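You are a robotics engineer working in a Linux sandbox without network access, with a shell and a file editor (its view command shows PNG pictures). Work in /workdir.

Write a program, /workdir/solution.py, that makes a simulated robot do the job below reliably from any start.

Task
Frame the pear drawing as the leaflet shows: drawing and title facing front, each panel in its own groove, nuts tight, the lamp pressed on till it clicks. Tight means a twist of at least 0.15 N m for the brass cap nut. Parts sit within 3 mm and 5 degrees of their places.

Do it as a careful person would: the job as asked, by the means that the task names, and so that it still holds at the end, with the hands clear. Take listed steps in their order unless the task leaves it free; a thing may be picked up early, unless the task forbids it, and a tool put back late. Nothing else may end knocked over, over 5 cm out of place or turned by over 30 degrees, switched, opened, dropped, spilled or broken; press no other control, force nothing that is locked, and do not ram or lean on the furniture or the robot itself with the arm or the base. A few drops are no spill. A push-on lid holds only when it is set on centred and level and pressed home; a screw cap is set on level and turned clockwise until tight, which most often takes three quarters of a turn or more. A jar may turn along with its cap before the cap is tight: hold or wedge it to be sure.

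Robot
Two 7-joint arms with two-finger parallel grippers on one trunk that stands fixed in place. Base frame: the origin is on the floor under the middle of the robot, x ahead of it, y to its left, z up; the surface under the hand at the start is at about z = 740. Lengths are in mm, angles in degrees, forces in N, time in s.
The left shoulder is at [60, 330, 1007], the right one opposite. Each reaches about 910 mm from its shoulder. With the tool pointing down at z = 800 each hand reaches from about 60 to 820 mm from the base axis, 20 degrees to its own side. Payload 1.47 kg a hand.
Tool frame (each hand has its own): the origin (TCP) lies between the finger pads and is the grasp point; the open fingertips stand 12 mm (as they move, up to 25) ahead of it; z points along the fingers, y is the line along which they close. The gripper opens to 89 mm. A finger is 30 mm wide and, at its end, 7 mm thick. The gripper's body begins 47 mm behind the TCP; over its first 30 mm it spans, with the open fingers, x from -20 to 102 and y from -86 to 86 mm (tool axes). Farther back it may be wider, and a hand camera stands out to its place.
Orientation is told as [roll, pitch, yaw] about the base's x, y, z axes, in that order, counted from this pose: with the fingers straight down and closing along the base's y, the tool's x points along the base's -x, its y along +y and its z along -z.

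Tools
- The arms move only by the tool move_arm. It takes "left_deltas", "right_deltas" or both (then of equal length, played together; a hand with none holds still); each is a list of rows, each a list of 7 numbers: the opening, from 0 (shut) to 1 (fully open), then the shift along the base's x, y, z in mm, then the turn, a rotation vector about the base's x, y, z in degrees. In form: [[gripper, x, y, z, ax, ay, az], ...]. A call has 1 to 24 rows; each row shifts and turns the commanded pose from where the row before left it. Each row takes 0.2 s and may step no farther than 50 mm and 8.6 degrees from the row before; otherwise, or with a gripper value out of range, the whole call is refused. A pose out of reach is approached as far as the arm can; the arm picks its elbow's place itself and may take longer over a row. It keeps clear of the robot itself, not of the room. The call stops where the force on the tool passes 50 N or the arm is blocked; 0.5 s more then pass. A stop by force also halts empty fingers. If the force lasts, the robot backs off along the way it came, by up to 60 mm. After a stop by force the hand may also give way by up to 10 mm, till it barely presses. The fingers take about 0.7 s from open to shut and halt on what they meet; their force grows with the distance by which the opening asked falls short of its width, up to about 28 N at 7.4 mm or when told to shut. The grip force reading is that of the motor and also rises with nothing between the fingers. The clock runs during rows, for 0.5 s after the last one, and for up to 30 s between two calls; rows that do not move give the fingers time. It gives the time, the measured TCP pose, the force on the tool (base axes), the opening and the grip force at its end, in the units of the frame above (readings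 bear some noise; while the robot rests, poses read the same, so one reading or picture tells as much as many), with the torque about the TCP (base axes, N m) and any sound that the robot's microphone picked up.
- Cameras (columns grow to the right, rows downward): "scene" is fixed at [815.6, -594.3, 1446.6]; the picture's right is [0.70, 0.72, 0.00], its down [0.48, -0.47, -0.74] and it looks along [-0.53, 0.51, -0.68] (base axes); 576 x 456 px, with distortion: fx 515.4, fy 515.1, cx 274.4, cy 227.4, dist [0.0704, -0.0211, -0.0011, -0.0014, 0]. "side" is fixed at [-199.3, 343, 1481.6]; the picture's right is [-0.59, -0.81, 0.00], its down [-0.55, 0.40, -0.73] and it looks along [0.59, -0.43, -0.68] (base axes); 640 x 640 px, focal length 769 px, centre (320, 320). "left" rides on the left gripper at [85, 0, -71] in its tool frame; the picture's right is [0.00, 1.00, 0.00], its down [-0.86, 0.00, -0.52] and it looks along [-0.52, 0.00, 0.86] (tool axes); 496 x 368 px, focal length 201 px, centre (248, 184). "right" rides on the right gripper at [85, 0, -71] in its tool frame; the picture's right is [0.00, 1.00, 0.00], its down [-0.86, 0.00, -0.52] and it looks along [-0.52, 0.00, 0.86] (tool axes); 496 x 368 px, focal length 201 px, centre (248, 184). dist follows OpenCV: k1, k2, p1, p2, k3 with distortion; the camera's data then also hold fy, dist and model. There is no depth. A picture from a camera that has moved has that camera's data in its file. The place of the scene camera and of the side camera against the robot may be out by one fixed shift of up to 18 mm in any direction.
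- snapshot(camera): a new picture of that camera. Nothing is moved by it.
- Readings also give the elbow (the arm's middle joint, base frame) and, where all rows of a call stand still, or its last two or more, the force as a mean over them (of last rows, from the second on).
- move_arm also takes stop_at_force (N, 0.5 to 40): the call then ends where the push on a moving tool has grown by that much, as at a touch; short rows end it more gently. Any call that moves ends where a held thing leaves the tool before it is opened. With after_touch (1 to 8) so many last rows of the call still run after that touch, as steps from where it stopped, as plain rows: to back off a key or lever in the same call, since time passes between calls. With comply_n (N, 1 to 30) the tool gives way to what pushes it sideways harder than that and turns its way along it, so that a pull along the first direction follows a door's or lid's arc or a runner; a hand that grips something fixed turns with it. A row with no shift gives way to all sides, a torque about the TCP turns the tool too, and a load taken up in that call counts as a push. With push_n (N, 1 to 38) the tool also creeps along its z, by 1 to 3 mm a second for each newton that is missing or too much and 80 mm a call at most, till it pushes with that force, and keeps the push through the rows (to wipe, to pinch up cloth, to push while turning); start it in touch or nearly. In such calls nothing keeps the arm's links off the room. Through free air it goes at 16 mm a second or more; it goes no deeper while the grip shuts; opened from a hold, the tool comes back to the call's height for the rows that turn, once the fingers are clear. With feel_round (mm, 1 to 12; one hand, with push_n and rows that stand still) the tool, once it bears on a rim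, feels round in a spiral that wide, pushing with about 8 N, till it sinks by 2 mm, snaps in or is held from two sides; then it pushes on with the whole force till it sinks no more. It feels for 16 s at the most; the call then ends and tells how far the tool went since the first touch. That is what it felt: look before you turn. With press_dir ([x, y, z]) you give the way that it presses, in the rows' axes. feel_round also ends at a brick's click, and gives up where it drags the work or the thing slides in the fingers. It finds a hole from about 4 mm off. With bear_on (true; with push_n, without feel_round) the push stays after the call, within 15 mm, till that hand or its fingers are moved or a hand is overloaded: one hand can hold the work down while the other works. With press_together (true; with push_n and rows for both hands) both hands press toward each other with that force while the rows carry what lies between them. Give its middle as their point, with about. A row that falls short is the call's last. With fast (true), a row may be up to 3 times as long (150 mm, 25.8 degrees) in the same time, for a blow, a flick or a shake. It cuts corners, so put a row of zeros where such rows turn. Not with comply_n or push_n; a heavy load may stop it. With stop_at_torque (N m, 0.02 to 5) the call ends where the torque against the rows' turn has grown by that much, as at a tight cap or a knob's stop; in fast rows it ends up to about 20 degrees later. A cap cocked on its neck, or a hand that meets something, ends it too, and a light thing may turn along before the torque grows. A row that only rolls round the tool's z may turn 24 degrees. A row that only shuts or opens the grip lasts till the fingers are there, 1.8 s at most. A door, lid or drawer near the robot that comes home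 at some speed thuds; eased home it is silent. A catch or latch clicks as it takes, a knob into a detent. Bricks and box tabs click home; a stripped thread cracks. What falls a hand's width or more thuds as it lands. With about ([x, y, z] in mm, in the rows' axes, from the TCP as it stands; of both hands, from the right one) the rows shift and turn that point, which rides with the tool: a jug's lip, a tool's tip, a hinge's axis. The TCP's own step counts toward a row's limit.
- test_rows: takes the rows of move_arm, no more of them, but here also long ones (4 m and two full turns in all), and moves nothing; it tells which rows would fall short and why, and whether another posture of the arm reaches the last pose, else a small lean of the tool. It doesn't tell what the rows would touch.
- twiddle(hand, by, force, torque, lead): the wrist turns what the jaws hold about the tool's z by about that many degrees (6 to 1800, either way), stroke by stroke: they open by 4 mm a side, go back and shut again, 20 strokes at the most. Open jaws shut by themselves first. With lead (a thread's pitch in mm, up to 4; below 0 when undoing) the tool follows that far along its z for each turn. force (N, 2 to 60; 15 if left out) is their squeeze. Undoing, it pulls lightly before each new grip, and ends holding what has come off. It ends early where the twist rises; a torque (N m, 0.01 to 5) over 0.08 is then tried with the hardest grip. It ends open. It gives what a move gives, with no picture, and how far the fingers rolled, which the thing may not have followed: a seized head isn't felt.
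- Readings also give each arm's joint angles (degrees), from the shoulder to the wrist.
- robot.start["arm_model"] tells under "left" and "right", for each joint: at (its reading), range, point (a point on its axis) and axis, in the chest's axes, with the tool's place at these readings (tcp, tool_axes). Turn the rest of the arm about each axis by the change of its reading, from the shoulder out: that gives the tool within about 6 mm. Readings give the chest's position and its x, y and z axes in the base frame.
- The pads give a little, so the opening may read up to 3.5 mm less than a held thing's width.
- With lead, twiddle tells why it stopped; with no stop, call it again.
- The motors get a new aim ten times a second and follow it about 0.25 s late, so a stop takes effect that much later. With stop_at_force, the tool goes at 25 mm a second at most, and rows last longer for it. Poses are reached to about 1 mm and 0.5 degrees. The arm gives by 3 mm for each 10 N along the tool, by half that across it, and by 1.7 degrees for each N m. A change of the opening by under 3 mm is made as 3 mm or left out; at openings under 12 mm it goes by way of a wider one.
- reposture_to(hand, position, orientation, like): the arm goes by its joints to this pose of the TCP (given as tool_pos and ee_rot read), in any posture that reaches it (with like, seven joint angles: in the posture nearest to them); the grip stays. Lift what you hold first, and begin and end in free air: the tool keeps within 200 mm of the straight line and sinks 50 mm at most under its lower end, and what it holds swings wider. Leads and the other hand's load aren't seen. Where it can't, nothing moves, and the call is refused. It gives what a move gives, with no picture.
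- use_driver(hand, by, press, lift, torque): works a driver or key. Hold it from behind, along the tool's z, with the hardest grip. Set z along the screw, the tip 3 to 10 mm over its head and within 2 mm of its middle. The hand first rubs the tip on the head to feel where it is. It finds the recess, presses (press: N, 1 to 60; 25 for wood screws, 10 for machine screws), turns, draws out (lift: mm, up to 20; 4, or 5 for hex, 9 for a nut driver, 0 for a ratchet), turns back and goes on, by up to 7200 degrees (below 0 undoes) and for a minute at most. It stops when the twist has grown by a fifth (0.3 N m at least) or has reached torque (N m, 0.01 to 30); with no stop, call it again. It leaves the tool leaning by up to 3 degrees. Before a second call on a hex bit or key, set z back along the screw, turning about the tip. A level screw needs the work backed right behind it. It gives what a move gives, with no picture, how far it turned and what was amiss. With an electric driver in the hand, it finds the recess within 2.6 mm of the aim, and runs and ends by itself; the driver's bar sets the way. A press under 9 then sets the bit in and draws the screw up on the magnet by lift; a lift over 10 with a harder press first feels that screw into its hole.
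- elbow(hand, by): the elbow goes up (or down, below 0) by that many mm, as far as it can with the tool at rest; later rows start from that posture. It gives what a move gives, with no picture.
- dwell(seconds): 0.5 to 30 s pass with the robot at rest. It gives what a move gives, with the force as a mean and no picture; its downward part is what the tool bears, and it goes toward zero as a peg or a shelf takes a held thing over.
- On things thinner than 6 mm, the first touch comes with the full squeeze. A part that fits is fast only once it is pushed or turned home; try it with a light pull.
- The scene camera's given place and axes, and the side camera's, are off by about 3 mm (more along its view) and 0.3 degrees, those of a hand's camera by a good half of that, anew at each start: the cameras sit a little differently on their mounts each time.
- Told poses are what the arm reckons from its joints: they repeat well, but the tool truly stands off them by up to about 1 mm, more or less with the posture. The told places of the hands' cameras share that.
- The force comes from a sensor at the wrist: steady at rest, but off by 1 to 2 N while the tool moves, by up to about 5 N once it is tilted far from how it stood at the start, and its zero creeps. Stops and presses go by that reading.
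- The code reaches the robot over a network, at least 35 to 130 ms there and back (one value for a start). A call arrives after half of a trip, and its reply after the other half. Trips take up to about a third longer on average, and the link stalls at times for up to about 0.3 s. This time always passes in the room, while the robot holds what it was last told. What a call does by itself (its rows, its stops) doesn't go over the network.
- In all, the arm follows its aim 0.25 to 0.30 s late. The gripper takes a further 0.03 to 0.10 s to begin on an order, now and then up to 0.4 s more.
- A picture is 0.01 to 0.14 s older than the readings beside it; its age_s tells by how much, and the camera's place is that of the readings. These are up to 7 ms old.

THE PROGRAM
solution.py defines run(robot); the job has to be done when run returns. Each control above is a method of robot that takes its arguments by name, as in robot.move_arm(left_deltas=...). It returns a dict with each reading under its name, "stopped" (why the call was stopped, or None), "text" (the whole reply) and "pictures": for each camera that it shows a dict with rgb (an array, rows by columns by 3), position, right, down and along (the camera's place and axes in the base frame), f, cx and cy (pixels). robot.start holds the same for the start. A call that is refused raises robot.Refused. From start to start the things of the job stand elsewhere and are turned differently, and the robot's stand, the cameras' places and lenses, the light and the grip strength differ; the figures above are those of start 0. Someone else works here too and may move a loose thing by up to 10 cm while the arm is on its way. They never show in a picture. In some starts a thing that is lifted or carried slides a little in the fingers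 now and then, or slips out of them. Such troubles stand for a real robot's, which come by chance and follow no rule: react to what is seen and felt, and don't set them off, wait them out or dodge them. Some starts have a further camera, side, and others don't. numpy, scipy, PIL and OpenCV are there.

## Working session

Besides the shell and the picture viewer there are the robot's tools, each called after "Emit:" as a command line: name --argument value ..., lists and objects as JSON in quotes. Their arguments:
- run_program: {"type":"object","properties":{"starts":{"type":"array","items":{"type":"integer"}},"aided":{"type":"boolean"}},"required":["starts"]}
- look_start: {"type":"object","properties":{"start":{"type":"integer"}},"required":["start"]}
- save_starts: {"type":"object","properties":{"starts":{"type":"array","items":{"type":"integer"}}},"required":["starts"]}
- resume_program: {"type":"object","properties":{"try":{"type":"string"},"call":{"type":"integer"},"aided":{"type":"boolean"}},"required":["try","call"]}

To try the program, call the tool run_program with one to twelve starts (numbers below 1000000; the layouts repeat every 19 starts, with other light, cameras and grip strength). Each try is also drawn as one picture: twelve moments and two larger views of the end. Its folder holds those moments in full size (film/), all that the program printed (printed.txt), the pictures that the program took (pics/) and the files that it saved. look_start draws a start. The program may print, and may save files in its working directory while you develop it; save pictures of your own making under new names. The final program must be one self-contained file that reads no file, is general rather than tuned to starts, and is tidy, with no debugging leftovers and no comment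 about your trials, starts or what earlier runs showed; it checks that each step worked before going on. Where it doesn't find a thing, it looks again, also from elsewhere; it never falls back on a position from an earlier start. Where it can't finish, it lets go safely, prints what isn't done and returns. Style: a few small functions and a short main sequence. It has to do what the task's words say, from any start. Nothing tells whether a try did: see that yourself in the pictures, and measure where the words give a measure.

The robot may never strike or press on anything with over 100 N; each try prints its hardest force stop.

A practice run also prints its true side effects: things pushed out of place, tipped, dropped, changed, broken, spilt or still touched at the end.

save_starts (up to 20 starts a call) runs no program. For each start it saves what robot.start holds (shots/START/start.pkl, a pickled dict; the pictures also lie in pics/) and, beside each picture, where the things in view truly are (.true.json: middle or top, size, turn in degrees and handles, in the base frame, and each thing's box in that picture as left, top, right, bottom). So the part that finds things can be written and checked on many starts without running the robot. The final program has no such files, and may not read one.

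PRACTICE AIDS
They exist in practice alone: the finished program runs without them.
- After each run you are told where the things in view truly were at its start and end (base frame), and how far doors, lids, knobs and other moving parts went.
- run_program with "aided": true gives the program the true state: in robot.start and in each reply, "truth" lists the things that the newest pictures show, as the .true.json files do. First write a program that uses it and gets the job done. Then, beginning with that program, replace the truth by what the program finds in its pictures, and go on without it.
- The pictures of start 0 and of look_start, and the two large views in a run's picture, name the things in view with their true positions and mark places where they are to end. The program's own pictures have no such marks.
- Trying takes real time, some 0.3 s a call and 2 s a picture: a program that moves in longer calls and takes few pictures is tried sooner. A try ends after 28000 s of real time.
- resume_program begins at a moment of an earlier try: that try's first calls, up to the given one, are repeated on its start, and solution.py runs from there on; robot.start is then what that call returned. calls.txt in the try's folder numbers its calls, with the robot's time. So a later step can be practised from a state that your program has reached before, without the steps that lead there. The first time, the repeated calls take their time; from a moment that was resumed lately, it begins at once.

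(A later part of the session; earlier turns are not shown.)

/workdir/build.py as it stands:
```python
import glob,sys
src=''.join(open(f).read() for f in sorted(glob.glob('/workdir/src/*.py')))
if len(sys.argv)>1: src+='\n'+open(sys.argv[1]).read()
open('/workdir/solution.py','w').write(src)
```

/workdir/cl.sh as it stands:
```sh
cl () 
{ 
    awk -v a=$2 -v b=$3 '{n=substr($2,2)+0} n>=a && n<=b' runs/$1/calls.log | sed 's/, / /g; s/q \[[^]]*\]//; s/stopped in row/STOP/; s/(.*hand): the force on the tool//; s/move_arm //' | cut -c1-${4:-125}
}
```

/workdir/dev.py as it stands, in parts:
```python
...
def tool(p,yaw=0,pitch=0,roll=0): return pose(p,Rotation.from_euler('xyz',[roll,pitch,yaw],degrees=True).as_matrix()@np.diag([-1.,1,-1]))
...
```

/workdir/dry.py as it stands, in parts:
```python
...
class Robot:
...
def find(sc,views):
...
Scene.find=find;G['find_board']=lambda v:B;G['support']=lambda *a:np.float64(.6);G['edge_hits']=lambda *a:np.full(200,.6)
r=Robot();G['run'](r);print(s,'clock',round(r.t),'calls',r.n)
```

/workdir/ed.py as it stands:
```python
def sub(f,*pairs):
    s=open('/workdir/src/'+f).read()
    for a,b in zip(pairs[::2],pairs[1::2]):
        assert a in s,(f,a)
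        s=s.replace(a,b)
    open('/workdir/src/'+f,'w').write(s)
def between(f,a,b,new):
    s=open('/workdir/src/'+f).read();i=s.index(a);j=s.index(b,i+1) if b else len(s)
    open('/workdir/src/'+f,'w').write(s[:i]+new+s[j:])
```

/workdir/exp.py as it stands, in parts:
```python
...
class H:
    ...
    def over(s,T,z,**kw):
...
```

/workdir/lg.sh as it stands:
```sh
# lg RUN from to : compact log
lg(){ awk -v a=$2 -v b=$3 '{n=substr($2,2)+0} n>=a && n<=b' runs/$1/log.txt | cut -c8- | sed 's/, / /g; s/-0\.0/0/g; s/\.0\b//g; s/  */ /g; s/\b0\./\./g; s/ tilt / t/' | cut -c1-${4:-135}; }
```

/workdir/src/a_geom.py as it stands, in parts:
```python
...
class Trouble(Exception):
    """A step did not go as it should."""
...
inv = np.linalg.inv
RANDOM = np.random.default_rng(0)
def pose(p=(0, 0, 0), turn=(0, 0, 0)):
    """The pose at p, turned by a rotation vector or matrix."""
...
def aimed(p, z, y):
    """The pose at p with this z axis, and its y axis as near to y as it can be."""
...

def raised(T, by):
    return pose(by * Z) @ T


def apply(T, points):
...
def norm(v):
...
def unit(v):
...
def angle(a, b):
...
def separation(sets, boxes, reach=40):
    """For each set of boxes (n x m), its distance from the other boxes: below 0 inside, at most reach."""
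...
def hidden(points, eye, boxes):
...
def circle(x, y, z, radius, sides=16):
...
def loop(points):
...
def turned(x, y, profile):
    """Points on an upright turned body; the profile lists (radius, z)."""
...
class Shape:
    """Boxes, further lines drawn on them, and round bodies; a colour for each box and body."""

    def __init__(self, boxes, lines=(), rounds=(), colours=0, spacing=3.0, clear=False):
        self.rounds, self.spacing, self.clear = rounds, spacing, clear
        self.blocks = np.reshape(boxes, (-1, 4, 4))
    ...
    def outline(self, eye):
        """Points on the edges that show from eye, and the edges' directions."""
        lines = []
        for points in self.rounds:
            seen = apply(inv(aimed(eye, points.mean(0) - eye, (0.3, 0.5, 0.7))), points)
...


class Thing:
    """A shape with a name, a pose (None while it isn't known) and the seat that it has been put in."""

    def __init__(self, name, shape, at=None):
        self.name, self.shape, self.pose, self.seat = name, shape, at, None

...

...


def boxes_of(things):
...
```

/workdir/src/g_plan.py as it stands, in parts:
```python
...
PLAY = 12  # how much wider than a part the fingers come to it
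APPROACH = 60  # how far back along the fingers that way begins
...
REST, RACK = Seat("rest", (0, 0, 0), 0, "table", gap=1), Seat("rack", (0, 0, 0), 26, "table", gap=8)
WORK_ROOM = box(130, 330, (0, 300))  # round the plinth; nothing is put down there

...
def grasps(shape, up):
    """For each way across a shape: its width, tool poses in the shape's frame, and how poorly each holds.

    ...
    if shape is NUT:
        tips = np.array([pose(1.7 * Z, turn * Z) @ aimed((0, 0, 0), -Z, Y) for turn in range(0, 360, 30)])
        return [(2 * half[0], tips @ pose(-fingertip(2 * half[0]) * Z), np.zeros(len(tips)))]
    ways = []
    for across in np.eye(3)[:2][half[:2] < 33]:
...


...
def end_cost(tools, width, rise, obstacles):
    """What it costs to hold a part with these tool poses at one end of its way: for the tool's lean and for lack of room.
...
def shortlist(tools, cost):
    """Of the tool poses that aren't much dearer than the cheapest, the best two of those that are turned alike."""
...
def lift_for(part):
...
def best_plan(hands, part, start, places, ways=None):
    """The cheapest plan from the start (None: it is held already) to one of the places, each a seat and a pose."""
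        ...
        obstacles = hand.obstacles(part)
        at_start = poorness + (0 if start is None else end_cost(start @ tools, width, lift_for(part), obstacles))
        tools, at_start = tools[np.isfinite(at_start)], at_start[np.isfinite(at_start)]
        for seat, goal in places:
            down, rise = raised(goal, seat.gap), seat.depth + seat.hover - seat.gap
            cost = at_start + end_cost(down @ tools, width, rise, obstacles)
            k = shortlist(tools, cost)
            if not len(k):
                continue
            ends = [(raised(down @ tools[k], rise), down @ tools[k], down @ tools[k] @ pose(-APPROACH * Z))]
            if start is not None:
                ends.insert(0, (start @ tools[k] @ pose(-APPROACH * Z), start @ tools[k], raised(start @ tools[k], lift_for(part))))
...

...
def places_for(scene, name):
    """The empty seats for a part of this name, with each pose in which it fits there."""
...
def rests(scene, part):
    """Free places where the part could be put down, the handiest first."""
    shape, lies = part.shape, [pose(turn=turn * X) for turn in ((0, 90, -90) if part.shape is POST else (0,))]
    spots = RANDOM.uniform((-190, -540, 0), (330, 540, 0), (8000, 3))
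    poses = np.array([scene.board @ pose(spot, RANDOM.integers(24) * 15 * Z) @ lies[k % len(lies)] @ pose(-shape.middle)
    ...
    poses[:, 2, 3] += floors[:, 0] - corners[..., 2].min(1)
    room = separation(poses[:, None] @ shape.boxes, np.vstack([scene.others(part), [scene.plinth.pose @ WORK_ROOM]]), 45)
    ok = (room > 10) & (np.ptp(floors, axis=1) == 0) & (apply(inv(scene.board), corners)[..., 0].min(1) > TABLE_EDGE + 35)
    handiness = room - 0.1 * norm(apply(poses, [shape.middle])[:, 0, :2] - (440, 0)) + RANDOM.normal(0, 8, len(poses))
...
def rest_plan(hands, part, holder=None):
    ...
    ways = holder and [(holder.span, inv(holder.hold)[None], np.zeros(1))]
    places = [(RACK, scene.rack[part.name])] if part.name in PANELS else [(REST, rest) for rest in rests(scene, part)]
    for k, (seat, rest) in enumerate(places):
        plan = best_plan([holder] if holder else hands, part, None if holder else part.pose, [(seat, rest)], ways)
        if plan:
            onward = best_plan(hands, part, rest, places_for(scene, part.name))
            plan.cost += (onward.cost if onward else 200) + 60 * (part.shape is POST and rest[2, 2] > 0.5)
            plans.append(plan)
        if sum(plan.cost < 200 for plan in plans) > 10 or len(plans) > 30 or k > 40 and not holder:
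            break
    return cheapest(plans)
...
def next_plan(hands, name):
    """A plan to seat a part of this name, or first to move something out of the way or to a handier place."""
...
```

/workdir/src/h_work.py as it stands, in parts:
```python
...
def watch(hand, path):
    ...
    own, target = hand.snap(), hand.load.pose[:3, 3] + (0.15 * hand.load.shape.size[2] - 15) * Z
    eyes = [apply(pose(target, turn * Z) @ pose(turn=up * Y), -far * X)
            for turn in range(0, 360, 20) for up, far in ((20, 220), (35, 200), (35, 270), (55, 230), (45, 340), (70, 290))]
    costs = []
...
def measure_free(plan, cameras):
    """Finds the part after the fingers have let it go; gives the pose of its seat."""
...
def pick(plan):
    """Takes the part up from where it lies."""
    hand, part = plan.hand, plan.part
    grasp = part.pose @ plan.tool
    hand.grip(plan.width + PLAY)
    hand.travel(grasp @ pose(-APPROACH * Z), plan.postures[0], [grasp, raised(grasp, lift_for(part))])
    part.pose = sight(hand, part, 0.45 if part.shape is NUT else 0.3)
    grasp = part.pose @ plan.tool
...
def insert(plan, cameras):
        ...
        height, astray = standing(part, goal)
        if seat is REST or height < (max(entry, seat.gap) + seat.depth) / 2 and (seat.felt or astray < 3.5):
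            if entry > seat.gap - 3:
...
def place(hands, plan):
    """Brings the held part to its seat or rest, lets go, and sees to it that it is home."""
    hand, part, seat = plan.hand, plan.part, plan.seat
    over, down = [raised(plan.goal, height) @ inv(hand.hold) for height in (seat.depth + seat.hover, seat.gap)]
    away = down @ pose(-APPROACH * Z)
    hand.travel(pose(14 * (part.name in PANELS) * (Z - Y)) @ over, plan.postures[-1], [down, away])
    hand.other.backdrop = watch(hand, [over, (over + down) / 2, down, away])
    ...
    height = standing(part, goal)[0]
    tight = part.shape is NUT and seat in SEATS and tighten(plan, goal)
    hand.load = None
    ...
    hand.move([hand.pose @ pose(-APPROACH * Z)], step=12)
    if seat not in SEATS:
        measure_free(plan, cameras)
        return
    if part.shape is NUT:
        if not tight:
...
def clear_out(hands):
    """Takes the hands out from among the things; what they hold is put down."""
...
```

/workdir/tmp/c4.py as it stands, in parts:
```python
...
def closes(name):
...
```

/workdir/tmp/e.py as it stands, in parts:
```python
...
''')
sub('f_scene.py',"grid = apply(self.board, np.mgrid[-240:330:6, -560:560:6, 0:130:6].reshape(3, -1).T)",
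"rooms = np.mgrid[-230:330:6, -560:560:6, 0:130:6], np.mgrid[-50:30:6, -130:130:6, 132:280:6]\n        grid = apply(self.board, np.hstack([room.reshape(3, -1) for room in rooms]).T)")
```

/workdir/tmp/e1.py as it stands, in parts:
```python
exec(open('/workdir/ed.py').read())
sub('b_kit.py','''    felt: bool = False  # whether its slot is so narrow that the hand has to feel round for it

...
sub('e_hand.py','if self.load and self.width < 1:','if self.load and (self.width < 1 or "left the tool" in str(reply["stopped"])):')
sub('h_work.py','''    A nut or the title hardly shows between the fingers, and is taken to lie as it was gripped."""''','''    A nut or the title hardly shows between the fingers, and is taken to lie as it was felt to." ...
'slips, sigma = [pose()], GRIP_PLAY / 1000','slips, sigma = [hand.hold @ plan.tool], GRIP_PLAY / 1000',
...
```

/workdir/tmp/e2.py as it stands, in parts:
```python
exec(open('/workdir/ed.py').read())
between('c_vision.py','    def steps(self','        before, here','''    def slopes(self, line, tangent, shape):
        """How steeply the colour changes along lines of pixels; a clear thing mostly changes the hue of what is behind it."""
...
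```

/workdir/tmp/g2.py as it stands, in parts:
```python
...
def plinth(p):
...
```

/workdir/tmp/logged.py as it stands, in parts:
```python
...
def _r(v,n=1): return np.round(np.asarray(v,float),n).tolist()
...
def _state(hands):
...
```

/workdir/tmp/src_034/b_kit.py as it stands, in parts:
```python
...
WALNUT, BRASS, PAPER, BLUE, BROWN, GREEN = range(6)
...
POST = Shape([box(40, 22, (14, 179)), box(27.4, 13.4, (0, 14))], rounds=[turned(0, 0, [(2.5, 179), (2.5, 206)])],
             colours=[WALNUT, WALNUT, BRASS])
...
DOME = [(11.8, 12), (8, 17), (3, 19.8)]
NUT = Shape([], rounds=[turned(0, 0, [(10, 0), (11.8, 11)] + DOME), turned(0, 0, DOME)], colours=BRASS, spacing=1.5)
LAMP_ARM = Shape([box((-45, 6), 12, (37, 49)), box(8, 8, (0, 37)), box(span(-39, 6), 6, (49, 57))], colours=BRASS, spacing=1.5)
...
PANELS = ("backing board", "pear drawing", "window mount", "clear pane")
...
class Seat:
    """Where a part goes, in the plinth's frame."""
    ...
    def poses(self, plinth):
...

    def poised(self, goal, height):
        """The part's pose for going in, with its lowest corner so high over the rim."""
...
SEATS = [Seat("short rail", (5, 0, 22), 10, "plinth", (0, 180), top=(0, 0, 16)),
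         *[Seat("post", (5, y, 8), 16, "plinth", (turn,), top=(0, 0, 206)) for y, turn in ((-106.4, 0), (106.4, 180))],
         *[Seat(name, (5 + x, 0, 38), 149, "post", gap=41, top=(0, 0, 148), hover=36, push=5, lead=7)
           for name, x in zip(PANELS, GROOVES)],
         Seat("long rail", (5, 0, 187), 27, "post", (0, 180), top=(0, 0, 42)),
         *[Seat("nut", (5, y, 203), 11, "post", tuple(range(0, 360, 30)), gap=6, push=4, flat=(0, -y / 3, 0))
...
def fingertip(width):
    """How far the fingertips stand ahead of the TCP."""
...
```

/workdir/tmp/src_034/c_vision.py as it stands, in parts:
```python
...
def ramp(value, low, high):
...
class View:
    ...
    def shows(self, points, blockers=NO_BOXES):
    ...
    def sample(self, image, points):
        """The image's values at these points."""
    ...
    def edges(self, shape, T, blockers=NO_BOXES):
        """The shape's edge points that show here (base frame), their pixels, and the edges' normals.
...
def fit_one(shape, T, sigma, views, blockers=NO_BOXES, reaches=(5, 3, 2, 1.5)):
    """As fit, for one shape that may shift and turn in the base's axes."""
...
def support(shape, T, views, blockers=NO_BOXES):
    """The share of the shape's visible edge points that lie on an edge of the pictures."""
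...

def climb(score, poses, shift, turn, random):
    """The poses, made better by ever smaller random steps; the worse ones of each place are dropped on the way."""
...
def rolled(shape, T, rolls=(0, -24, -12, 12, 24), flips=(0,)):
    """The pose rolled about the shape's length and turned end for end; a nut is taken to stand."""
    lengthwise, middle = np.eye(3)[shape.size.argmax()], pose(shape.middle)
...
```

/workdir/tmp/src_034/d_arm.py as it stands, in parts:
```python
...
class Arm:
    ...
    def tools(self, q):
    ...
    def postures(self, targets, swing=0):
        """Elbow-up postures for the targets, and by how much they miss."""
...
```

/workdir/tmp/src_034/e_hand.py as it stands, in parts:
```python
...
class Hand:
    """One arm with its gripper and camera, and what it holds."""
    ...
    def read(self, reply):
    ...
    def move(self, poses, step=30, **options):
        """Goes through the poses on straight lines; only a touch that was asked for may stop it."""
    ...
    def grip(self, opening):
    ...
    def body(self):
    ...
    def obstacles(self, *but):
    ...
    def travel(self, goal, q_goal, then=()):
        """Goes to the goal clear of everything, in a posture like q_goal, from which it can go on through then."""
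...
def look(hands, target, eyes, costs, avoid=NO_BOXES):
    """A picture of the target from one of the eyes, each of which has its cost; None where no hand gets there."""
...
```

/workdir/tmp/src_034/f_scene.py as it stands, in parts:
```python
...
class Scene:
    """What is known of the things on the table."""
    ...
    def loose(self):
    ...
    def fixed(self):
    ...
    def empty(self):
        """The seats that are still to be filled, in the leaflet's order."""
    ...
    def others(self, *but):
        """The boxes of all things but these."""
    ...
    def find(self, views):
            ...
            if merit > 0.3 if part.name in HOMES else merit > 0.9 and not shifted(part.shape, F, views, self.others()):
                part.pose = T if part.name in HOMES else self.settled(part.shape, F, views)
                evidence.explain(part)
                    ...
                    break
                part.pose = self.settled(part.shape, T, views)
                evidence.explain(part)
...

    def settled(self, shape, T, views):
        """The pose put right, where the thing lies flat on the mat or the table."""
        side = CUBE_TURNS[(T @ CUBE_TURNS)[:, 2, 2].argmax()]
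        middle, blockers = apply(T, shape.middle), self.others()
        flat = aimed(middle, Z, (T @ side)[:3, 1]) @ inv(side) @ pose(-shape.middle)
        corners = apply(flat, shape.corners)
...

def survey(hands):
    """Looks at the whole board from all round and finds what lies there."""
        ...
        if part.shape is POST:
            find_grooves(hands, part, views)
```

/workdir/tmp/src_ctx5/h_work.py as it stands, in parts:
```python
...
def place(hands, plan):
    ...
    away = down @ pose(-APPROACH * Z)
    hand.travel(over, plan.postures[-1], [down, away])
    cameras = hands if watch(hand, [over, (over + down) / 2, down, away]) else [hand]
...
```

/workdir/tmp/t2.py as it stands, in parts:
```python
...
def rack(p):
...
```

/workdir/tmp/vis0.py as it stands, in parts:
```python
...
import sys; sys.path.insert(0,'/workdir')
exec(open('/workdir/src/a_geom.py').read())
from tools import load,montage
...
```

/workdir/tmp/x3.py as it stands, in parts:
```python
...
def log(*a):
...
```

```bash
cd /workdir && . ./cl.sh; . ./lg.sh; cl 035_start74 627 638 150; lg 035_start74 627 715 200 | cut -c1-200
```

```text
  1402 #627 r 5  [553.6 -200.4 1036.4] [-0.1 -0.1 -100.6] F [-0.5 0.3 1.1] M [-0.05 -0.07 0.02] w 35.1   
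  1405 #628 r 1  [553.5 -200.4 1036.5] [-0.1 -0.1 -100.6] F [-0.5 0.2 1.0] M [-0.04 -0.06 0.02] w 35.1   
  1410 #629 r 23  [520.4 -295.5 832.9] [0.0 -0.3 150.4] F [0.0 0.4 1.2] M [-0.08 -0.01 0.01] w 35.1   
  1412 #631 r 3  [519.3 -294.4 796.8] [-0.1 0.4 149.9] F [-0.1 0.2 0.8] M [-0.05 -0.01 0.02] w 35.1   
  1414 #632 r 5 8 [521.3 -294.7 773.4] [0.0 -0.2 149.9] F [-0.4 0.3 0.9] M [-0.07 -0.06 0.03] w 35.1   
  1415 #633 r 1  [521.2 -294.8 773.3] [0.0 -0.2 149.9] F [-0.4 0.5 0.9] M [-0.1 -0.07 0.02] w 23.7   
  1417 #635 r 7 20 [520.7 -294.0 804.2] [-0.1 -0.2 149.9] F [-0.1 0.4 1.1] M [-0.08 -0.01 0.0] w 23.7   
  1418 #636 r 1  [521.0 -294.8 818.1] [-0.1 -0.2 149.9] F [0.0 -0.1 0.1] M [0.0 0.0 0.0] w 23.7   
  1419 #637 r 24  [491.0 -352.8 890.2] [-11.2 -7.7 131.3] F [0.1 0.0 1.2] M [-0.07 0.03 0.01] w 0.0  STOP 4 (right hand): the held thing left the tool
  1422 #638 l 9  [404.8 231.8 1061.1] [-21.1 23.4 50.9] F [-1.0 0.1 -0.3] M [-0.05 -0.14 0.09] w 52.5   
#627 PLAN nut right c4 w24 lean 0/0 tip[0 0 2] to nut [555 11 949] (2s real 3142)
#630 seen [-.1 1.4 0 0 0 0] support .73
#634 seen [-.5 1 .2 0 0 0] support .59
#637 ! right move_arm [491 -352.8 890.2] [.1 0 1.2] [07 .03 .01] stopped in row 4 (right hand): the held thing left the tool; the commanded pose is now the measured one {}
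#637 >>> Trouble: the nut slipped out of the fingers
#654 survey 8 [549.8 -95.1] [('nut' [483 -297 756]) ('lamp arm' [605 -450 792]) ('lamp' [470 -430 754]) ('title' [410 195 763])]
#654 PLAN nut right c4 w24 lean 0/0 tip[0 0 2] to nut [555 11 949] (2s real 3237)
#657 seen [-.5 1.7 .1 0 0 0] support .45
#657 >>> Trouble: the nut is no longer where it was
#673 survey 8 [549.8 -95.1] [('nut' [483 -298 756]) ('lamp arm' [605 -450 792]) ('lamp' [469 -430 758]) ('title' [410 195 763])]
#673 PLAN nut right c4 w24 lean 0/0 tip[0 0 2] to nut [555 11 949] (1s real 3296)
#676 seen [-1 1.7 .2 0 0 0] support .43
#676 >>> Trouble: the nut is no longer where it was
#692 survey 8 [549.8 -95.1] [('nut' [482 -297 756]) ('lamp arm' [605 -450 792]) ('lamp' [470 -429 754]) ('title' [410 195 763])]
#692 PLAN nut right c4 w24 lean 0/0 tip[0 0 2] to nut [555 11 949] (2s real 3350)
#695 seen [-1.3 2.2 .3 0 0 0] support .56
#699 seen [-.9 -.5 .1 0 0 0] support .35
#710 foot felt [0 0 1.9]
#712 meas d [0 0 0 0 0 0] goal [-.1 -.2 0] off [.4 .8 16.5 .1 .1 .2] sup [.55 .15] 
#713 dip aim [-.1 -.2 0] foot [.2 -.7 10.9] F [-.5 .4 1.7]
#715 meas d [0 0 0 0 0 0] goal [-.2 -.3 0] off [.4 -.4 10.9 .1 .1 .2] sup [.57 .14] 
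```

```bash
cd /workdir && . ./cl.sh; . ./lg.sh; grep -n "PLAN\|Trouble" runs/035_start75/log.txt | sed 's/-0\.0/0/g; s/\.0//g; s/  */ /g' | cut -c1-100 | head -8
```

```text
4: 88 #29 PLAN short rail right c27 w40 lean 0/0 tip[0, -19, 2] to short rail [656, 3, 768] (1s, rea
13: 140 #60 PLAN post left c19 w40 lean 30/30 tip[0, -2, 113] to post [656, -103, 754] (9s, real 266
21: 197 #88 PLAN post right c29 w22 lean 45/45 tip[-4, 0, 154] to post [656, 110, 754] (2s, real 381
56: 306 #173 >>> Trouble: the post doesn't go into its seat
64: 400 #210 PLAN post right c19 w40 lean 30/30 tip[0, -2, 113] to post [656, 110, 754] (2s, real 88
72: 445 #237 PLAN backing board left c24 w3 lean 30/30 tip[0, -3, 119] to backing board [667, 3, 784
80: 515 #272 PLAN pear drawing left c23 w3 lean 30/30 tip[0, -3, 119] to pear drawing [659, 3, 784] 
88: 574 #303 PLAN window mount left c22 w3 lean 30/30 tip[0, -3, 119] to window mount [652, 3, 784] 
```

```bash
cd /workdir && python tmp/st2.py 2>&1 | tail -32 | sed 's/, / /g' | cut -c1-190; python tmp/st3.py 035
```

```text
027_start1 post grip [620 -78 786] prev [620 -79 832] drop [694 -342 873] calls 3 found ['[374.0 -372.0 757.0]' '[712.0 -308.0 760.0]'] | >>> Not done: lamp title
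027_start16 short rail grip [383 -113 811] prev [406 -47 822] drop [404 -48 813] calls 7 found ['None'] | >>> Not done: short rail post post 
028_start21 title grip [310 440 1157] prev [353 246 831] drop [461 -45 830] calls 8 found ['[437.0 -60.0 747.0]'] | >>> Not done: title
028_start29 short rail grip [255 149 774] prev [255 149 774] drop [255 149 803] calls 1 found ['[255.0 149.0 755.0]'] | >>> The drawing is framed.
028_start29 post grip [434 -362 777] prev [434 -362 777] drop [434 -361 806] calls 1 found ['[434.0 -361.0 757.0]'] | >>> The drawing is framed.
031_start38 nut grip [416 -359 774] prev [416 -359 774] drop [416 -359 804] calls 1 found ['[418.0 -358.0 756.0]'] | >>> The drawing is framed.
031_start49 long rail grip [289 -367 775] prev [289 -367 775] drop [289 -367 799] calls 1 found ['[299.0 84.0 754.0]'] | >>> The drawing is framed.
031_start51 short rail grip [596 179 775] prev [596 179 775] drop [596 178 805] calls 1 found ['[596.0 179.0 754.0]'] | >>> The drawing is framed.
031_start51 clear pane grip [525 390 911] prev [525 391 941] drop [525 390 1076] calls 2 found [] | >>> The drawing is framed.
031_start53 window mount grip [310 439 1157] prev [340 240 1074] drop [323 -75 1188] calls 8 found [] | >>> Not done: window mount clear pane
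031_start55 nut grip [462 13 774] prev [462 13 818] drop [444 40 914] calls 3 found ['[495.0 48.0 756.0]' '[520.0 -295.0 756.0]'] | >>> Not done: nut lamp arm lamp tit
032_start74 short rail grip [359 15 775] prev [359 14 819] drop [290 -67 821] calls 3 found ['None'] | >>> Not done: short rail post post 
035_start74 nut grip [521 -295 773] prev [521 -295 818] drop [491 -353 890] calls 3 found ['[483.0 -297.0 756.0]'] | >>> Not done: nut lamp arm lamp tit
035 74 backing(0 -3 -5) backing(0 -3 0) backing(0 -2 -4) DROP-nut[0 0 2] nut(felt 2)
035 75 short r(0 -3 -2)
```

```bash
cd /workdir && python tmp/c4.py nut 26; grep -n "look(" tmp/x3.py | cut -c1-300
```

```text
130:                v=look(hands,c,eyes,60*np.arange(6))
```

View /workdir/tmp/m1.png

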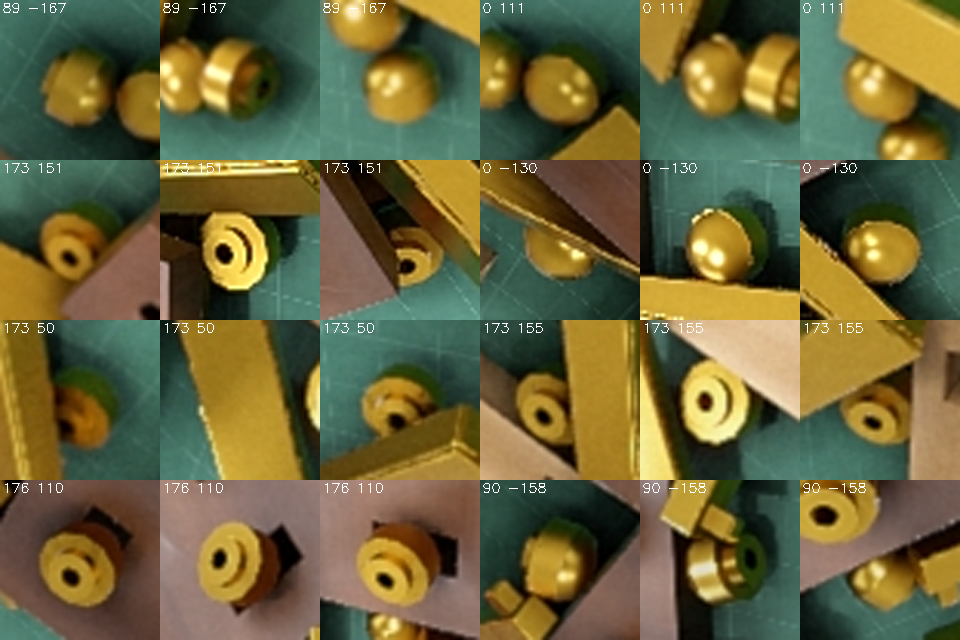

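```bash
cd /workdir && sed -n 124,131p tmp/x3.py | cut -c1-220; python - <<'E'
exec(open('/workdir/ed.py').read())
sub('a_geom.py','''    """Boxes, further lines drawn on them, and round bodies; a colour for each box and body."""

    def __init__(self, boxes, lines=(), rounds=(), colours=0, spacing=3.0, clear=False):
        self.rounds, self.spacing, self.clear = rounds, spacing, clear''','''    """Boxes with lines drawn on them, and round bodies with lines on their underside; a colour for each box and body."""

    def __init__(self, boxes, lines=(), rounds=(), colours=0, spacing=3.0, clear=False, underside=()):
        self.rounds, self.spacing, self.clear, self.underside = rounds, spacing, clear, underside''',
'''        lines = []
        for points in self.rounds:''','''        lines = list(self.underside) if unit(eye)[2] < -0.3 else []
        for points in self.rounds:''')
sub('b_kit.py','NUT = Shape([], rounds=[turned(0, 0, [(10, 0), (11.8, 11)] + DOME), turned(0, 0, DOME)], colours=BRASS, spacing=1.5)',
'''NUT = Shape([], rounds=[turned(0, 0, [(7.5, 0), (11.8, 3.5)] + DOME), turned(0, 0, DOME)], colours=BRASS, spacing=1.5,
            underside=loop(circle(0, 0, 0, 2.7)) + loop(circle(0, 0, 0, 7.3)))''')
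E
cat > tmp/q2.py <<'E'
exec(open('/workdir/tmp/c4.py').read())
def holiness(T, views, blockers):
    marks, total = apply(T, np.vstack([(0,0,0), circle(0, 0, 0, 5)])), 0
    for view in views:
        share = ramp(unit(marks[0] - view.eye) @ T[:3, 2], 0.2, 0.6) * view.shows(marks[:1], blockers)[0]
        shade = np.log(8 + view.sample(view.image[..., 1], marks))
        total += share * (min(1, np.percentile(shade[1:], 25) - shade[0]) - 0.3)
    return total
for f,t,V,sc,raw,hs in closes('nut'):
    c=np.array(t['centre'],float)+RANDOM.normal(0,1.5,3);res=[]
    B=boxes_of([p for p in sc.fixed()+sc.loose() if norm(p.middle-c)>12])
    for tilt,yaw in [(0,0),(180,0)]+[(90,y) for y in range(0,360,15)]:
        T=pose(c,yaw*Z)@pose(turn=tilt*X)@pose(-NUT.middle)
        T=fit_one(NUT,T,[3]*3+[1e-3]*3,V,B,(4,2,1.5))
        res.append((tilt,yaw,round(support(NUT,T,V,B),2).item(),round(holiness(T,V,B),2).item()))
    best=sorted(res,key=lambda r:-r[2]-.15*r[3])
    print(t['tilt'],round(t['yaw']),[round(norm(v.eye-c)) for v in V],best[:3],res[:2])
print(t)
E
python build.py; python tmp/q2.py | sed 's/, / /g' | cut -c1-400
```

```text
            if isinstance(t,dict): T[t['name'],tuple(t['centre'])]=t
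    for t in T.values():
        if any(n.split()[-1] in t['name'] for n in names):
            log({k:v for k,v in t.items() if k!='box'});c=np.array(t['centre']);V=[]
            for turn in (0,120,240):
                eyes=[apply(pose(c,(turn+d)*Z)@pose(turn=up*Y),-(300 if panels else 190)*X) for d in (0,-30,30) for up in (50,70)]
                v=look(hands,c,eyes,60*np.arange(6))
                if v: V.append(v.raw)
89 -167 [192 192 192] [(90 195 0.5 0.51) (0 0 0.57 0.0) (90 30 0.53 -0.16)] [(0 0 0.57 0.0) (180 0 0.35 -1.43)]
0 111 [191 192 193] [(0 0 0.66 0.0) (90 300 0.54 0.0) (90 330 0.52 0.0)] [(0 0 0.66 0.0) (180 0 0.4 -1.41)]
173 151 [193 192 190] [(180 0 0.48 0.75) (0 0 0.54 0.0) (90 240 0.46 0.0)] [(0 0 0.54 0.0) (180 0 0.48 0.75)]
0 -130 [189 191 192] [(0 0 0.67 0.0) (90 45 0.5 0.0) (90 240 0.52 -0.24)] [(0 0 0.67 0.0) (180 0 0.43 -1.9)]
173 50 [192 196 195] [(90 180 0.49 0.0) (90 195 0.48 0.0) (90 210 0.47 0.0)] [(0 0 0.41 0.0) (180 0 0.4 -1.04)]
173 155 [194 193 194] [(180 0 0.46 2.1) (0 0 0.48 0.0) (90 120 0.44 0.14)] [(0 0 0.48 0.0) (180 0 0.46 2.1)]
176 110 [192 192 192] [(180 0 0.55 2.1) (90 150 0.58 -0.3) (90 165 0.54 -0.64)] [(0 0 0.37 0.0) (180 0 0.55 2.1)]
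90 -158 [192 190 191] [(90 195 0.49 0.67) (90 210 0.48 0.7) (90 30 0.58 -0.09)] [(0 0 0.46 0.0) (180 0 0.38 -2.09)]
{'name': 'brass cap nut' 'centre': [395.0 -191.0 757.0] 'size': [24.0 23.0 20.0] 'yaw': -158.0 'tilt': 90 'foot_top_z': [741.0 774.0]}
```

```bash
cd /workdir && python - <<'E'
exec(open('/workdir/ed.py').read())
sub('a_geom.py','''def raised(T, by):''','''def off_from(target, turn, up, far):
    """The point from which the target is seen so far off, in this heading and so steeply down."""
    return apply(pose(target, turn * Z) @ pose(turn=up * Y), -far * X)


def raised(T, by):''',
'''    """A shape with a name, a pose (None while it isn't known) and the seat that it has been put in."""''',
'''    """A shape with a name, a pose (None while it isn't known), the seat that it has been put in and the plans tried on it."""''',
'self.name, self.shape, self.pose, self.seat = name, shape, at, None','self.name, self.shape, self.pose, self.seat, self.tried = name, shape, at, None, []')
sub('c_vision.py','def climb(','''def hollowness(T, views, blockers):
    """Above 0 where a nut's underside shows its dark hole, below 0 where it shows none, 0 where it isn't seen."""
    marks, total = apply(T, np.vstack([(0, 0, 0), circle(0, 0, 0, 5)])), 0
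    for view in views:
        share = ramp(unit(marks[0] - view.eye) @ T[:3, 2], 0.2, 0.6) * view.shows(marks[:1], blockers)[0]
        shade = np.log(8 + view.sample(view.image[..., 1], marks))
        total += share * (min(1, np.percentile(shade[1:], 25) - shade[0]) - 0.3)
    return total


def climb(''','; a nut is taken to stand.','; a nut is left as it is.')
sub('f_scene.py','def survey(hands):','''def find_lie(hands, nut):
    """Finds from close by whether a nut stands, lies on its side or is upside down."""
    scene, views = hands[0].scene, []
    blockers = scene.others(nut)
    for turn in (45, -45, -135, 135):
        eyes = np.array([off_from(nut.middle, turn + by, up, far) for far in (165, 220) for up in (45, 70) for by in (0, -25, 25)])
        views.append(look(hands, nut.middle, eyes, 40 * np.arange(len(eyes)) + 1000 * hidden(eyes, nut.middle, blockers)))
    views = list(filter(None, views))
    if not views:
        raise Trouble("no hand gets a close look at the nut")
    lies = [fit_one(NUT, pose(nut.middle, turn * Z) @ pose(turn=tilt * X) @ pose(-NUT.middle), [4] * 3 + [0.01 + 3 * (tilt > 0)] * 3,
                    views, blockers) for tilt, turn in [(0, 0), (180, 0)] + [(90, turn) for turn in range(0, 360, 10)]]
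    best = max(lies, key=lambda T: support(NUT, T, views, blockers) + 0.25 * hollowness(T, views, blockers))
    nut.pose = scene.settled(NUT, best, views, blockers)


def survey(hands):''',
'''            find_grooves(hands, part, views)
''','''            find_grooves(hands, part, views)
        elif part.name == scene.empty()[0].name == "nut":
            find_lie(hands, part)
''',
'''    def settled(self, shape, T, views):''','''    def settled(self, shape, T, views, blockers):''',
'''        middle, blockers = apply(T, shape.middle), self.others()
        flat = aimed(middle, Z,''','''        flat = aimed(apply(T, shape.middle), Z,''',
'self.settled(part.shape, F, views)','self.settled(part.shape, F, views, self.others())',
'self.settled(part.shape, T, views)','self.settled(part.shape, T, views, self.others())')
sub('b_kit.py','''    def poised(self''','''    def over(self, goal):
        """Where the part is brought first; a panel a little off, so that the cameras see what will be behind its edges."""
        return pose(2 * self.lead * (Z - Y)) @ raised(goal, self.depth + self.hover)

    def poised(self''')
sub('g_plan.py','''WORK_ROOM =''','''TURN_OVER = Seat("rest", (0, 0, 0), 0, "table", gap=10)  # slanting fingers reach below a nut
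WORK_ROOM =''',
'''        tips = np.array([pose(1.7 * Z, turn * Z) @ aimed((0, 0, 0), -Z, Y) for turn in range(0, 360, 30)])
        return [(2 * half[0], tips @ pose(-fingertip(2 * half[0]) * Z), np.zeros(len(tips)))]
''','''        holds = [(0, 0)] + list(itertools.product(range(15, 360, 15), (-7.3, 7.3)))
        tips = np.array([pose(8 * Z, turn * Z) @ pose(turn=(180 + lean) * Y) @ pose((aside, 0, 6.3))
                         for turn in range(0, 360, 30) for lean, aside in holds])
        return [(2 * half[0], tips @ pose(-fingertip(2 * half[0]) * Z), 10 * (tips[:, 2, 2] > -0.99))]
''',
'''        at_start = poorness + (0 if start is None else end_cost(start @ tools, width, lift_for(part), obstacles))
''','''        at_start = poorness + (0 if start is None else end_cost(start @ tools, width, lift_for(part), obstacles))
        at_start += sum(3 * (plan.hand is hand) + 3 * (angle(tools[:, :3, 2], plan.tool[:3, 2]) < 10) for plan in part.tried)
''',
'''            k = shortlist(tools, cost)
''','''            if seat.name == "nut":  # it is screwed on about the tool's axis
                cost[tools[:, 2, 2] > -0.99] = np.inf
            k = shortlist(tools, cost)
''',
'''            ends = [(raised(down @ tools[k], rise), down @ tools[k], down @ tools[k] @ pose(-APPROACH * Z))]
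''','''            way_in = [seat.over(goal), seat.poised(goal, seat.hover - seat.lead), down]
            ends = [[T @ tools[k] for T in way_in] + [down @ tools[k] @ pose(-APPROACH * Z)]]
''',
'''    shape, lies = part.shape, [pose(turn=turn * X) for turn in ((0, 90, -90) if part.shape is POST else (0,))]
''','''    shape, lies = part.shape, [pose(turn=turn * X) for turn in {POST: (0, 90, -90), NUT: (0, 90, 180)}.get(part.shape, [0])]
''',
'''    places = [(RACK, scene.rack[part.name])] if part.name in PANELS else [(REST, rest) for rest in rests(scene, part)]
    for k, (seat, rest) in enumerate(places):
''','''    seat = RACK if part.name in PANELS else TURN_OVER if part.shape is NUT else REST
    spots = [scene.rack[part.name]] if seat is RACK else rests(scene, part)
    upright = [(seat, rest) for rest in spots if rest[2, 2] > 0.5][:3]
    for k, rest in enumerate(spots):
''',
'''            onward = best_plan(hands, part, rest, places_for(scene, part.name))
''','''            toppled = seat is TURN_OVER and rest[2, 2] < 0.5
            onward = best_plan(hands, part, rest, upright if toppled else places_for(scene, part.name))
''',
'60 * (part.shape is POST and rest[2, 2] > 0.5)','60 * (toppled or part.shape is POST and rest[2, 2] > 0.5)')
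sub('h_work.py','''    eyes = [apply(pose(target, turn * Z) @ pose(turn=up * Y), -far * X)
            for turn in range(0, 360, 20) for up, far in''','''    eyes = [off_from(target, turn, up, far) for turn in range(0, 360, 20)
            for up, far in''',
'''    grasp = part.pose @ plan.tool
    hand.grip(plan.width + PLAY)
''','''    if len(part.tried) > 15:
        raise Trouble(f"the {part.name} gets no nearer to its seat")
    part.tried.append(plan)
    grasp = part.pose @ plan.tool
    hand.grip(plan.width + PLAY)
''',
'0.45 if part.shape is NUT else 0.3','0.45 if plan.seat.name == "nut" else 0.3',
'if seat is REST or height <','if not seat.depth or height <',
'''    over, down = [raised(plan.goal, height) @ inv(hand.hold) for height in (seat.depth + seat.hover, seat.gap)]
''','''    over, down = [seat.over(plan.goal), raised(plan.goal, seat.gap)] @ inv(hand.hold)
''',
'hand.travel(pose(14 * (part.name in PANELS) * (Z - Y)) @ over, ','hand.travel(over, ',
'tight = part.shape is NUT and seat in SEATS and tighten','tight = seat.name == "nut" and tighten',
'''    if seat not in SEATS:
        measure_free(plan, cameras)
        return
''','''    if seat is TURN_OVER:
        part.pose = plan.goal
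        return find_lie(hands, part)
    if seat not in SEATS:
        return measure_free(plan, cameras)
''')
E
grep -n "RACK" src/*.py | cut -c1-170; grep -n "settled" tmp/*.py dev.py | cut -c1-60 | head
```

```text
src/b_kit.py:15:RACK_SLOTS = (70, 25, -20, -65)
src/f_scene.py:137:        slots = [self.board @ pose((x, 285, 4)) for x in RACK_SLOTS]
src/g_plan.py:8:REST, RACK = Seat("rest", (0, 0, 0), 0, "table", gap=1), Seat("rack", (0, 0, 0), 26, "table", gap=8)
src/g_plan.py:161:    seat = RACK if part.name in PANELS else TURN_OVER if part.shape is NUT else REST
src/g_plan.py:162:    spots = [scene.rack[part.name]] if seat is RACK else rests(scene, part)
tmp/c2.py:2:_st=Scene.settled
tmp/c2.py:5:    if shape is POST: print('  settled',apply(T,
tmp/c2.py:7:Scene.settled=st
tmp/p6.py:2:_st=Scene.settled;_su=support;L=[]
tmp/p6.py:7:Scene.settled=st
```

```bash
cd /workdir && python - <<'E'
exec(open('/workdir/ed.py').read())
sub('g_plan.py','Seat("rest", (0, 0, 0), 0, "table", gap=10)','Seat("rest", (0, 0, 0), 4, "table", gap=10)')
sub('h_work.py','if not seat.depth or height <','if seat.name == "rest" or height <')
E
cat >> tmp/logged.py <<'E'
_fl=find_lie;_look=look
def find_lie(hands,nut):
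    global look
    V=[];before=nut.pose
    def look(*a):
        V.append(_look(*a));return V[-1]
    try: _fl(hands,nut)
    finally: look=_look
    V=list(filter(None,V));B=hands[0].scene.others(nut);a=nut.pose[:3,2]
    tr=[(t['centre'],t.get('tilt'),t['yaw']) for t in (V[0].truth or []) if isinstance(t,dict) and 'nut' in t['name'] and norm(np.array(t['centre'])-nut.middle)<40]
    log('LIE',len(V),_r(apply(before,NUT.middle),0),'->',_r(nut.middle),'tilt',round(angle(a,Z)),'yaw',round(np.degrees(np.arctan2(a[0],-a[1]))),'sup',round(support(NUT,nut.pose,V,B),2),'hole',round(hollowness(nut.pose,V,B),2),tr)
    pickle.dump(dict(views=[v.raw for v in V],state=_state(hands),part=hands[0].scene.parts.index(nut),T=nut.pose,before=before,tr=tr),open(f"lie{_S['n']}.pk",'wb'))
E
cat > tmp/x4body.py <<'E'
def run(robot):
    scene = Scene()
    hands = [Hand(robot, side, scene) for side in ("left", "right")]
    hands[0].other, hands[1].other = hands[1], hands[0]
    survey(hands)
    Scene.empty=lambda s:[x for x in SEATS if x.name=='nut']
    nuts=[p for p in scene.parts if p.name=='nut']
    plan=next_plan(hands,'nut');pick(plan);h=plan.hand
    spot=[r for r in rests(scene,plan.part) if r[2,2]>.5]
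    p=best_plan([h],plan.part,None,[(TURN_OVER,r) for r in spot[:6]],[(h.span, inv(h.hold)[None], np.zeros(1))])
    h.travel(raised(p.goal,30)@p.tool,p.postures[-1]);h.move([raised(h.pose,90)@pose(turn=(12,14,0))]);h.load=None;h.grip(50);plan.part.pose=None
    other=[n for n in nuts if n is not plan.part][0];other.name='spare'
    for k in range(4):
        try:
            clear_out(hands);survey(hands)
            while True:
                plan=next_plan(hands,'nut')
                if plan.seat in SEATS: print('upright');return
                pick(plan);place(hands,plan)
        except Trouble as t: print('Trouble',t)
E
cat tmp/logged.py tmp/x4body.py > tmp/x4.py; python build.py tmp/x4.py
cat > tmp/q3.py <<'E'
import sys;sys.argv=['x',sys.argv[1]]
src=open('/workdir/dry.py').read().replace("r=Robot();G['run'](r)","r=Robot()")
exec(src)
import time
scene=Scene();hands=[Hand(r,k,scene) for k in('left','right')];hands[0].other,hands[1].other=hands[::-1]
find(scene,[]);Scene.empty=lambda s:[x for x in SEATS if x.name=='nut'];n=scene.parts[4];scene.parts[5].name='spare'
n.pose=n.pose@pose(NUT.middle,180*X)@pose(-NUT.middle)
for k in range(5):
    t=time.time();p=G['_np'](hands,'nut');print(p.seat.name,p.hand.side,round(p.cost),'lean',round(angle((n.pose@p.tool)[:3,2],-Z)),round(angle((p.goal@p.tool)[:3,2],-Z)),p.goal[:3,2].round(2),p.goal[:3,3].round(),round(time.time()-t))
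    if p.seat in SEATS: break
    n.pose=p.goal
E
(python tmp/q3.py 17 > tmp/d17.txt 2>&1 & python tmp/q3.py 0 > tmp/d10.txt 2>&1; wait); tail -n 6 tmp/d17.txt tmp/d10.txt
```

```text
==> tmp/d17.txt <==
17 clock 0 calls 0
rest right 273 lean 0 0 [-0.  0. -1.] [444. -80. 766.] 10
rest right 272 lean 0 0 [-0.  0. -1.] [435. -37. 766.] 8
rest right 273 lean 0 0 [-0.  0. -1.] [440.  28. 766.] 11
rest left 272 lean 0 0 [-0.  0. -1.] [426.  33. 766.] 14
rest left 272 lean 0 0 [-0.  0. -1.] [428.  25. 766.] 9

==> tmp/d10.txt <==
0 clock 0 calls 0
rest left 273 lean 0 0 [-0.  0. -1.] [609. 186. 760.] 5
rest left 273 lean 0 0 [-0.  0. -1.] [695. 220. 760.] 5
rest left 272 lean 0 0 [-0.  0. -1.] [579. 161. 760.] 5
rest right 272 lean 0 0 [-0.  0. -1.] [552. 171. 760.] 6
rest right 272 lean 0 0 [-0.  0. -1.] [551. 159. 760.] 5
```

```bash
cd /workdir && python - <<'E'
exec(open('/workdir/ed.py').read())
sub('g_plan.py','Seat("rest", (0, 0, 0), 4, "table", gap=10)','Seat("rest", (0, 0, 0), 4.5, "table", gap=10.5)')
E
python build.py tmp/x4.py; (python tmp/q3.py 17 > tmp/d17.txt 2>&1 & python tmp/q3.py 0 > tmp/d10.txt 2>&1; wait); tail -n 5 tmp/d17.txt tmp/d10.txt
```

```text
==> tmp/d17.txt <==
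17 clock 0 calls 0
rest right 107 lean 45 45 [ 0.5  -0.87 -0.  ] [411.  70. 758.] 8
rest right 26 lean 60 30 [ 0. -0.  1.] [441. -58. 746.] 18
nut left 3 lean 0 0 [ 0. -0.  1.] [555.  11. 949.] 3

==> tmp/d10.txt <==
rest left 273 lean 0 0 [-0.  0. -1.] [609. 186. 760.] 6
rest left 273 lean 0 0 [-0.  0. -1.] [695. 220. 760.] 5
rest left 272 lean 0 0 [-0.  0. -1.] [579. 161. 760.] 5
rest right 272 lean 0 0 [-0.  0. -1.] [552. 171. 760.] 5
rest right 272 lean 0 0 [-0.  0. -1.] [551. 159. 760.] 5
```

```bash
cd /workdir && python - <<'E'
exec(open('/workdir/ed.py').read())
sub('g_plan.py','''        if sum(plan.cost < 200 for plan in plans) > 10 or len(plans) > 30 or k > 40 and not holder:
''','''        if sum(plan.cost < 200 for plan in plans) > 10 or k > 40 and plans and seat is not TURN_OVER:
''','''    room = separation(poses[:, None] @ shape.boxes, np.vstack([scene.others(part), [scene.plinth.pose @ WORK_ROOM]]), 45)
''','''    others = np.vstack([scene.others(part), [scene.plinth.pose @ WORK_ROOM]])
    room = separation(poses[:, None] @ shape.boxes, others, 70 if shape is NUT else 45)
''')
E
python build.py tmp/x4.py; (for s in 0 18 9; do python tmp/q3.py $s; done > tmp/d17.txt 2>&1 & for s in 3 12 13; do python tmp/q3.py $s; done > tmp/d10.txt 2>&1; wait); cat tmp/d17.txt tmp/d10.txt
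```

```text
0 clock 0 calls 0
rest left 273 lean 0 0 [-0.  0. -1.] [707. 247. 760.] 23
rest left 272 lean 0 0 [-0.  0. -1.] [679. 263. 760.] 38
rest left 272 lean 0 0 [-0.  0. -1.] [661. 303. 760.] 51
rest left 272 lean 0 0 [-0.  0. -1.] [629. 182. 760.] 40
rest left 272 lean 0 0 [-0.  0. -1.] [672. 268. 760.] 27
18 clock 0 calls 0
rest right 109 lean 45 45 [0.26 0.97 0.  ] [ 501. -381.  758.] 28
rest right 26 lean 60 30 [-0. -0.  1.] [486.  49. 746.] 20
nut right 3 lean 0 0 [-0. -0.  1.] [ 656. -101.  949.] 2
9 clock 0 calls 0
rest left 273 lean 0 0 [ 0.  0. -1.] [717. 231. 760.] 47
rest left 272 lean 0 0 [ 0.  0. -1.] [667. 283. 760.] 32
rest left 272 lean 0 0 [ 0.  0. -1.] [618. 312. 760.] 22
rest left 272 lean 0 0 [ 0.  0. -1.] [581. 371. 760.] 31
rest left 272 lean 0 0 [ 0.  0. -1.] [575. 314. 760.] 34
3 clock 0 calls 0
Traceback (most recent call last):
  File "/workdir/tmp/q3.py", line 7, in <module>
    n.pose=n.pose@pose(NUT.middle,180*X)@pose(-NUT.middle)
           ~~~~~~^~~~~~~~~~~~~~~~~~~~~~~
ValueError: matmul: Input operand 0 does not have enough dimensions (has 0, gufunc core with signature (n?,k),(k,m?)->(n?,m?) requires 1)
12 clock 0 calls 0
rest left 276 lean 15 15 [-0.  0. -1.] [565. -73. 760.] 29
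rest right 104 lean 60 30 [ 0.5  -0.87 -0.  ] [555. -31. 752.] 58
rest right 26 lean 60 30 [ 0. -0.  1.] [ 553. -138.  740.] 28
nut right 3 lean 0 0 [ 0. -0.  1.] [ 405. -100.  949.] 2
Traceback (most recent call last):
  File "/workdir/tmp/q3.py", line 3, in <module>
    exec(src)
    ~~~~^^^^^
  File "<string>", line 41, in <module>
FileNotFoundError: [Errno 2] No such file or directory: '/workdir/tmp/scene13.pk'
```

```bash
cd /workdir && head -7 tmp/q3.py > tmp/q4.py && cat >> tmp/q4.py <<'E'
for it in range(2):
    spots=rests(scene,n);up=[(TURN_OVER,r) for r in spots if r[2,2]>.5][:3]
    print('start',n.pose[:3,3].round(),'up',[u[1][:3,3].round().tolist() for u in up],'range',spots[:,:2,3].min(0).round(),spots[:,:2,3].max(0).round())
    w,tools,_=grasps(NUT,(0,0,1))[0]
    c=end_cost(n.pose@tools,w,45,hands[0].obstacles(n));print(np.unique(angle((n.pose@tools)[np.isfinite(c),:3,2],-Z).round(),return_counts=True))
    out=[]
    for r in [r for r in spots if abs(r[2,2])<.5][:12]:
        a=best_plan(hands,n,n.pose,[(TURN_OVER,r)]);b=best_plan(hands,n,r,up)
        out.append((*r[:2,3].round().tolist(),a and round(a.cost),b and round(b.cost)))
    print(out)
    n.pose=[r for r in spots if r[2,2]<-.5][0]
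E
python tmp/q4.py 0 | sed 's/\.0//g; s/, / /g'
```

```text
0 clock 0 calls 0
start [ 370. -294.  766.] up [[684 225 740] [647 195 740] [568 239 740]] range [ 222. -434.] [726. 445.]
(array([ 0. 15. 30. 45.]) array([10  8  8  3]))
[(564 222 None None) (605 211 None None) (566 180 None None) (584 232 None None) (610 201 None None) (299 367 None None) (559 195 None None) (562 187 None None) (314 417 None None) (562 358 None None) (622 361 None None) (603 179 None None)]
start [569. 269. 760.] up [[567 203 740] [684 351 740] [594 182 740]] range [ 240. -421.] [731. 436.]
(array([ 0. 15. 30. 45. 60.]) array([20 21 16  7  6]))
[(600 191 None None) (566 282 None None) (315 382 None None) (589 282 None None) (659 252 None 24) (597 194 None None) (555 162 None None) (605 260 None None) (588 199 None None) (430 386 None 28) (485 385 None 25) (642 314 None None)]
```

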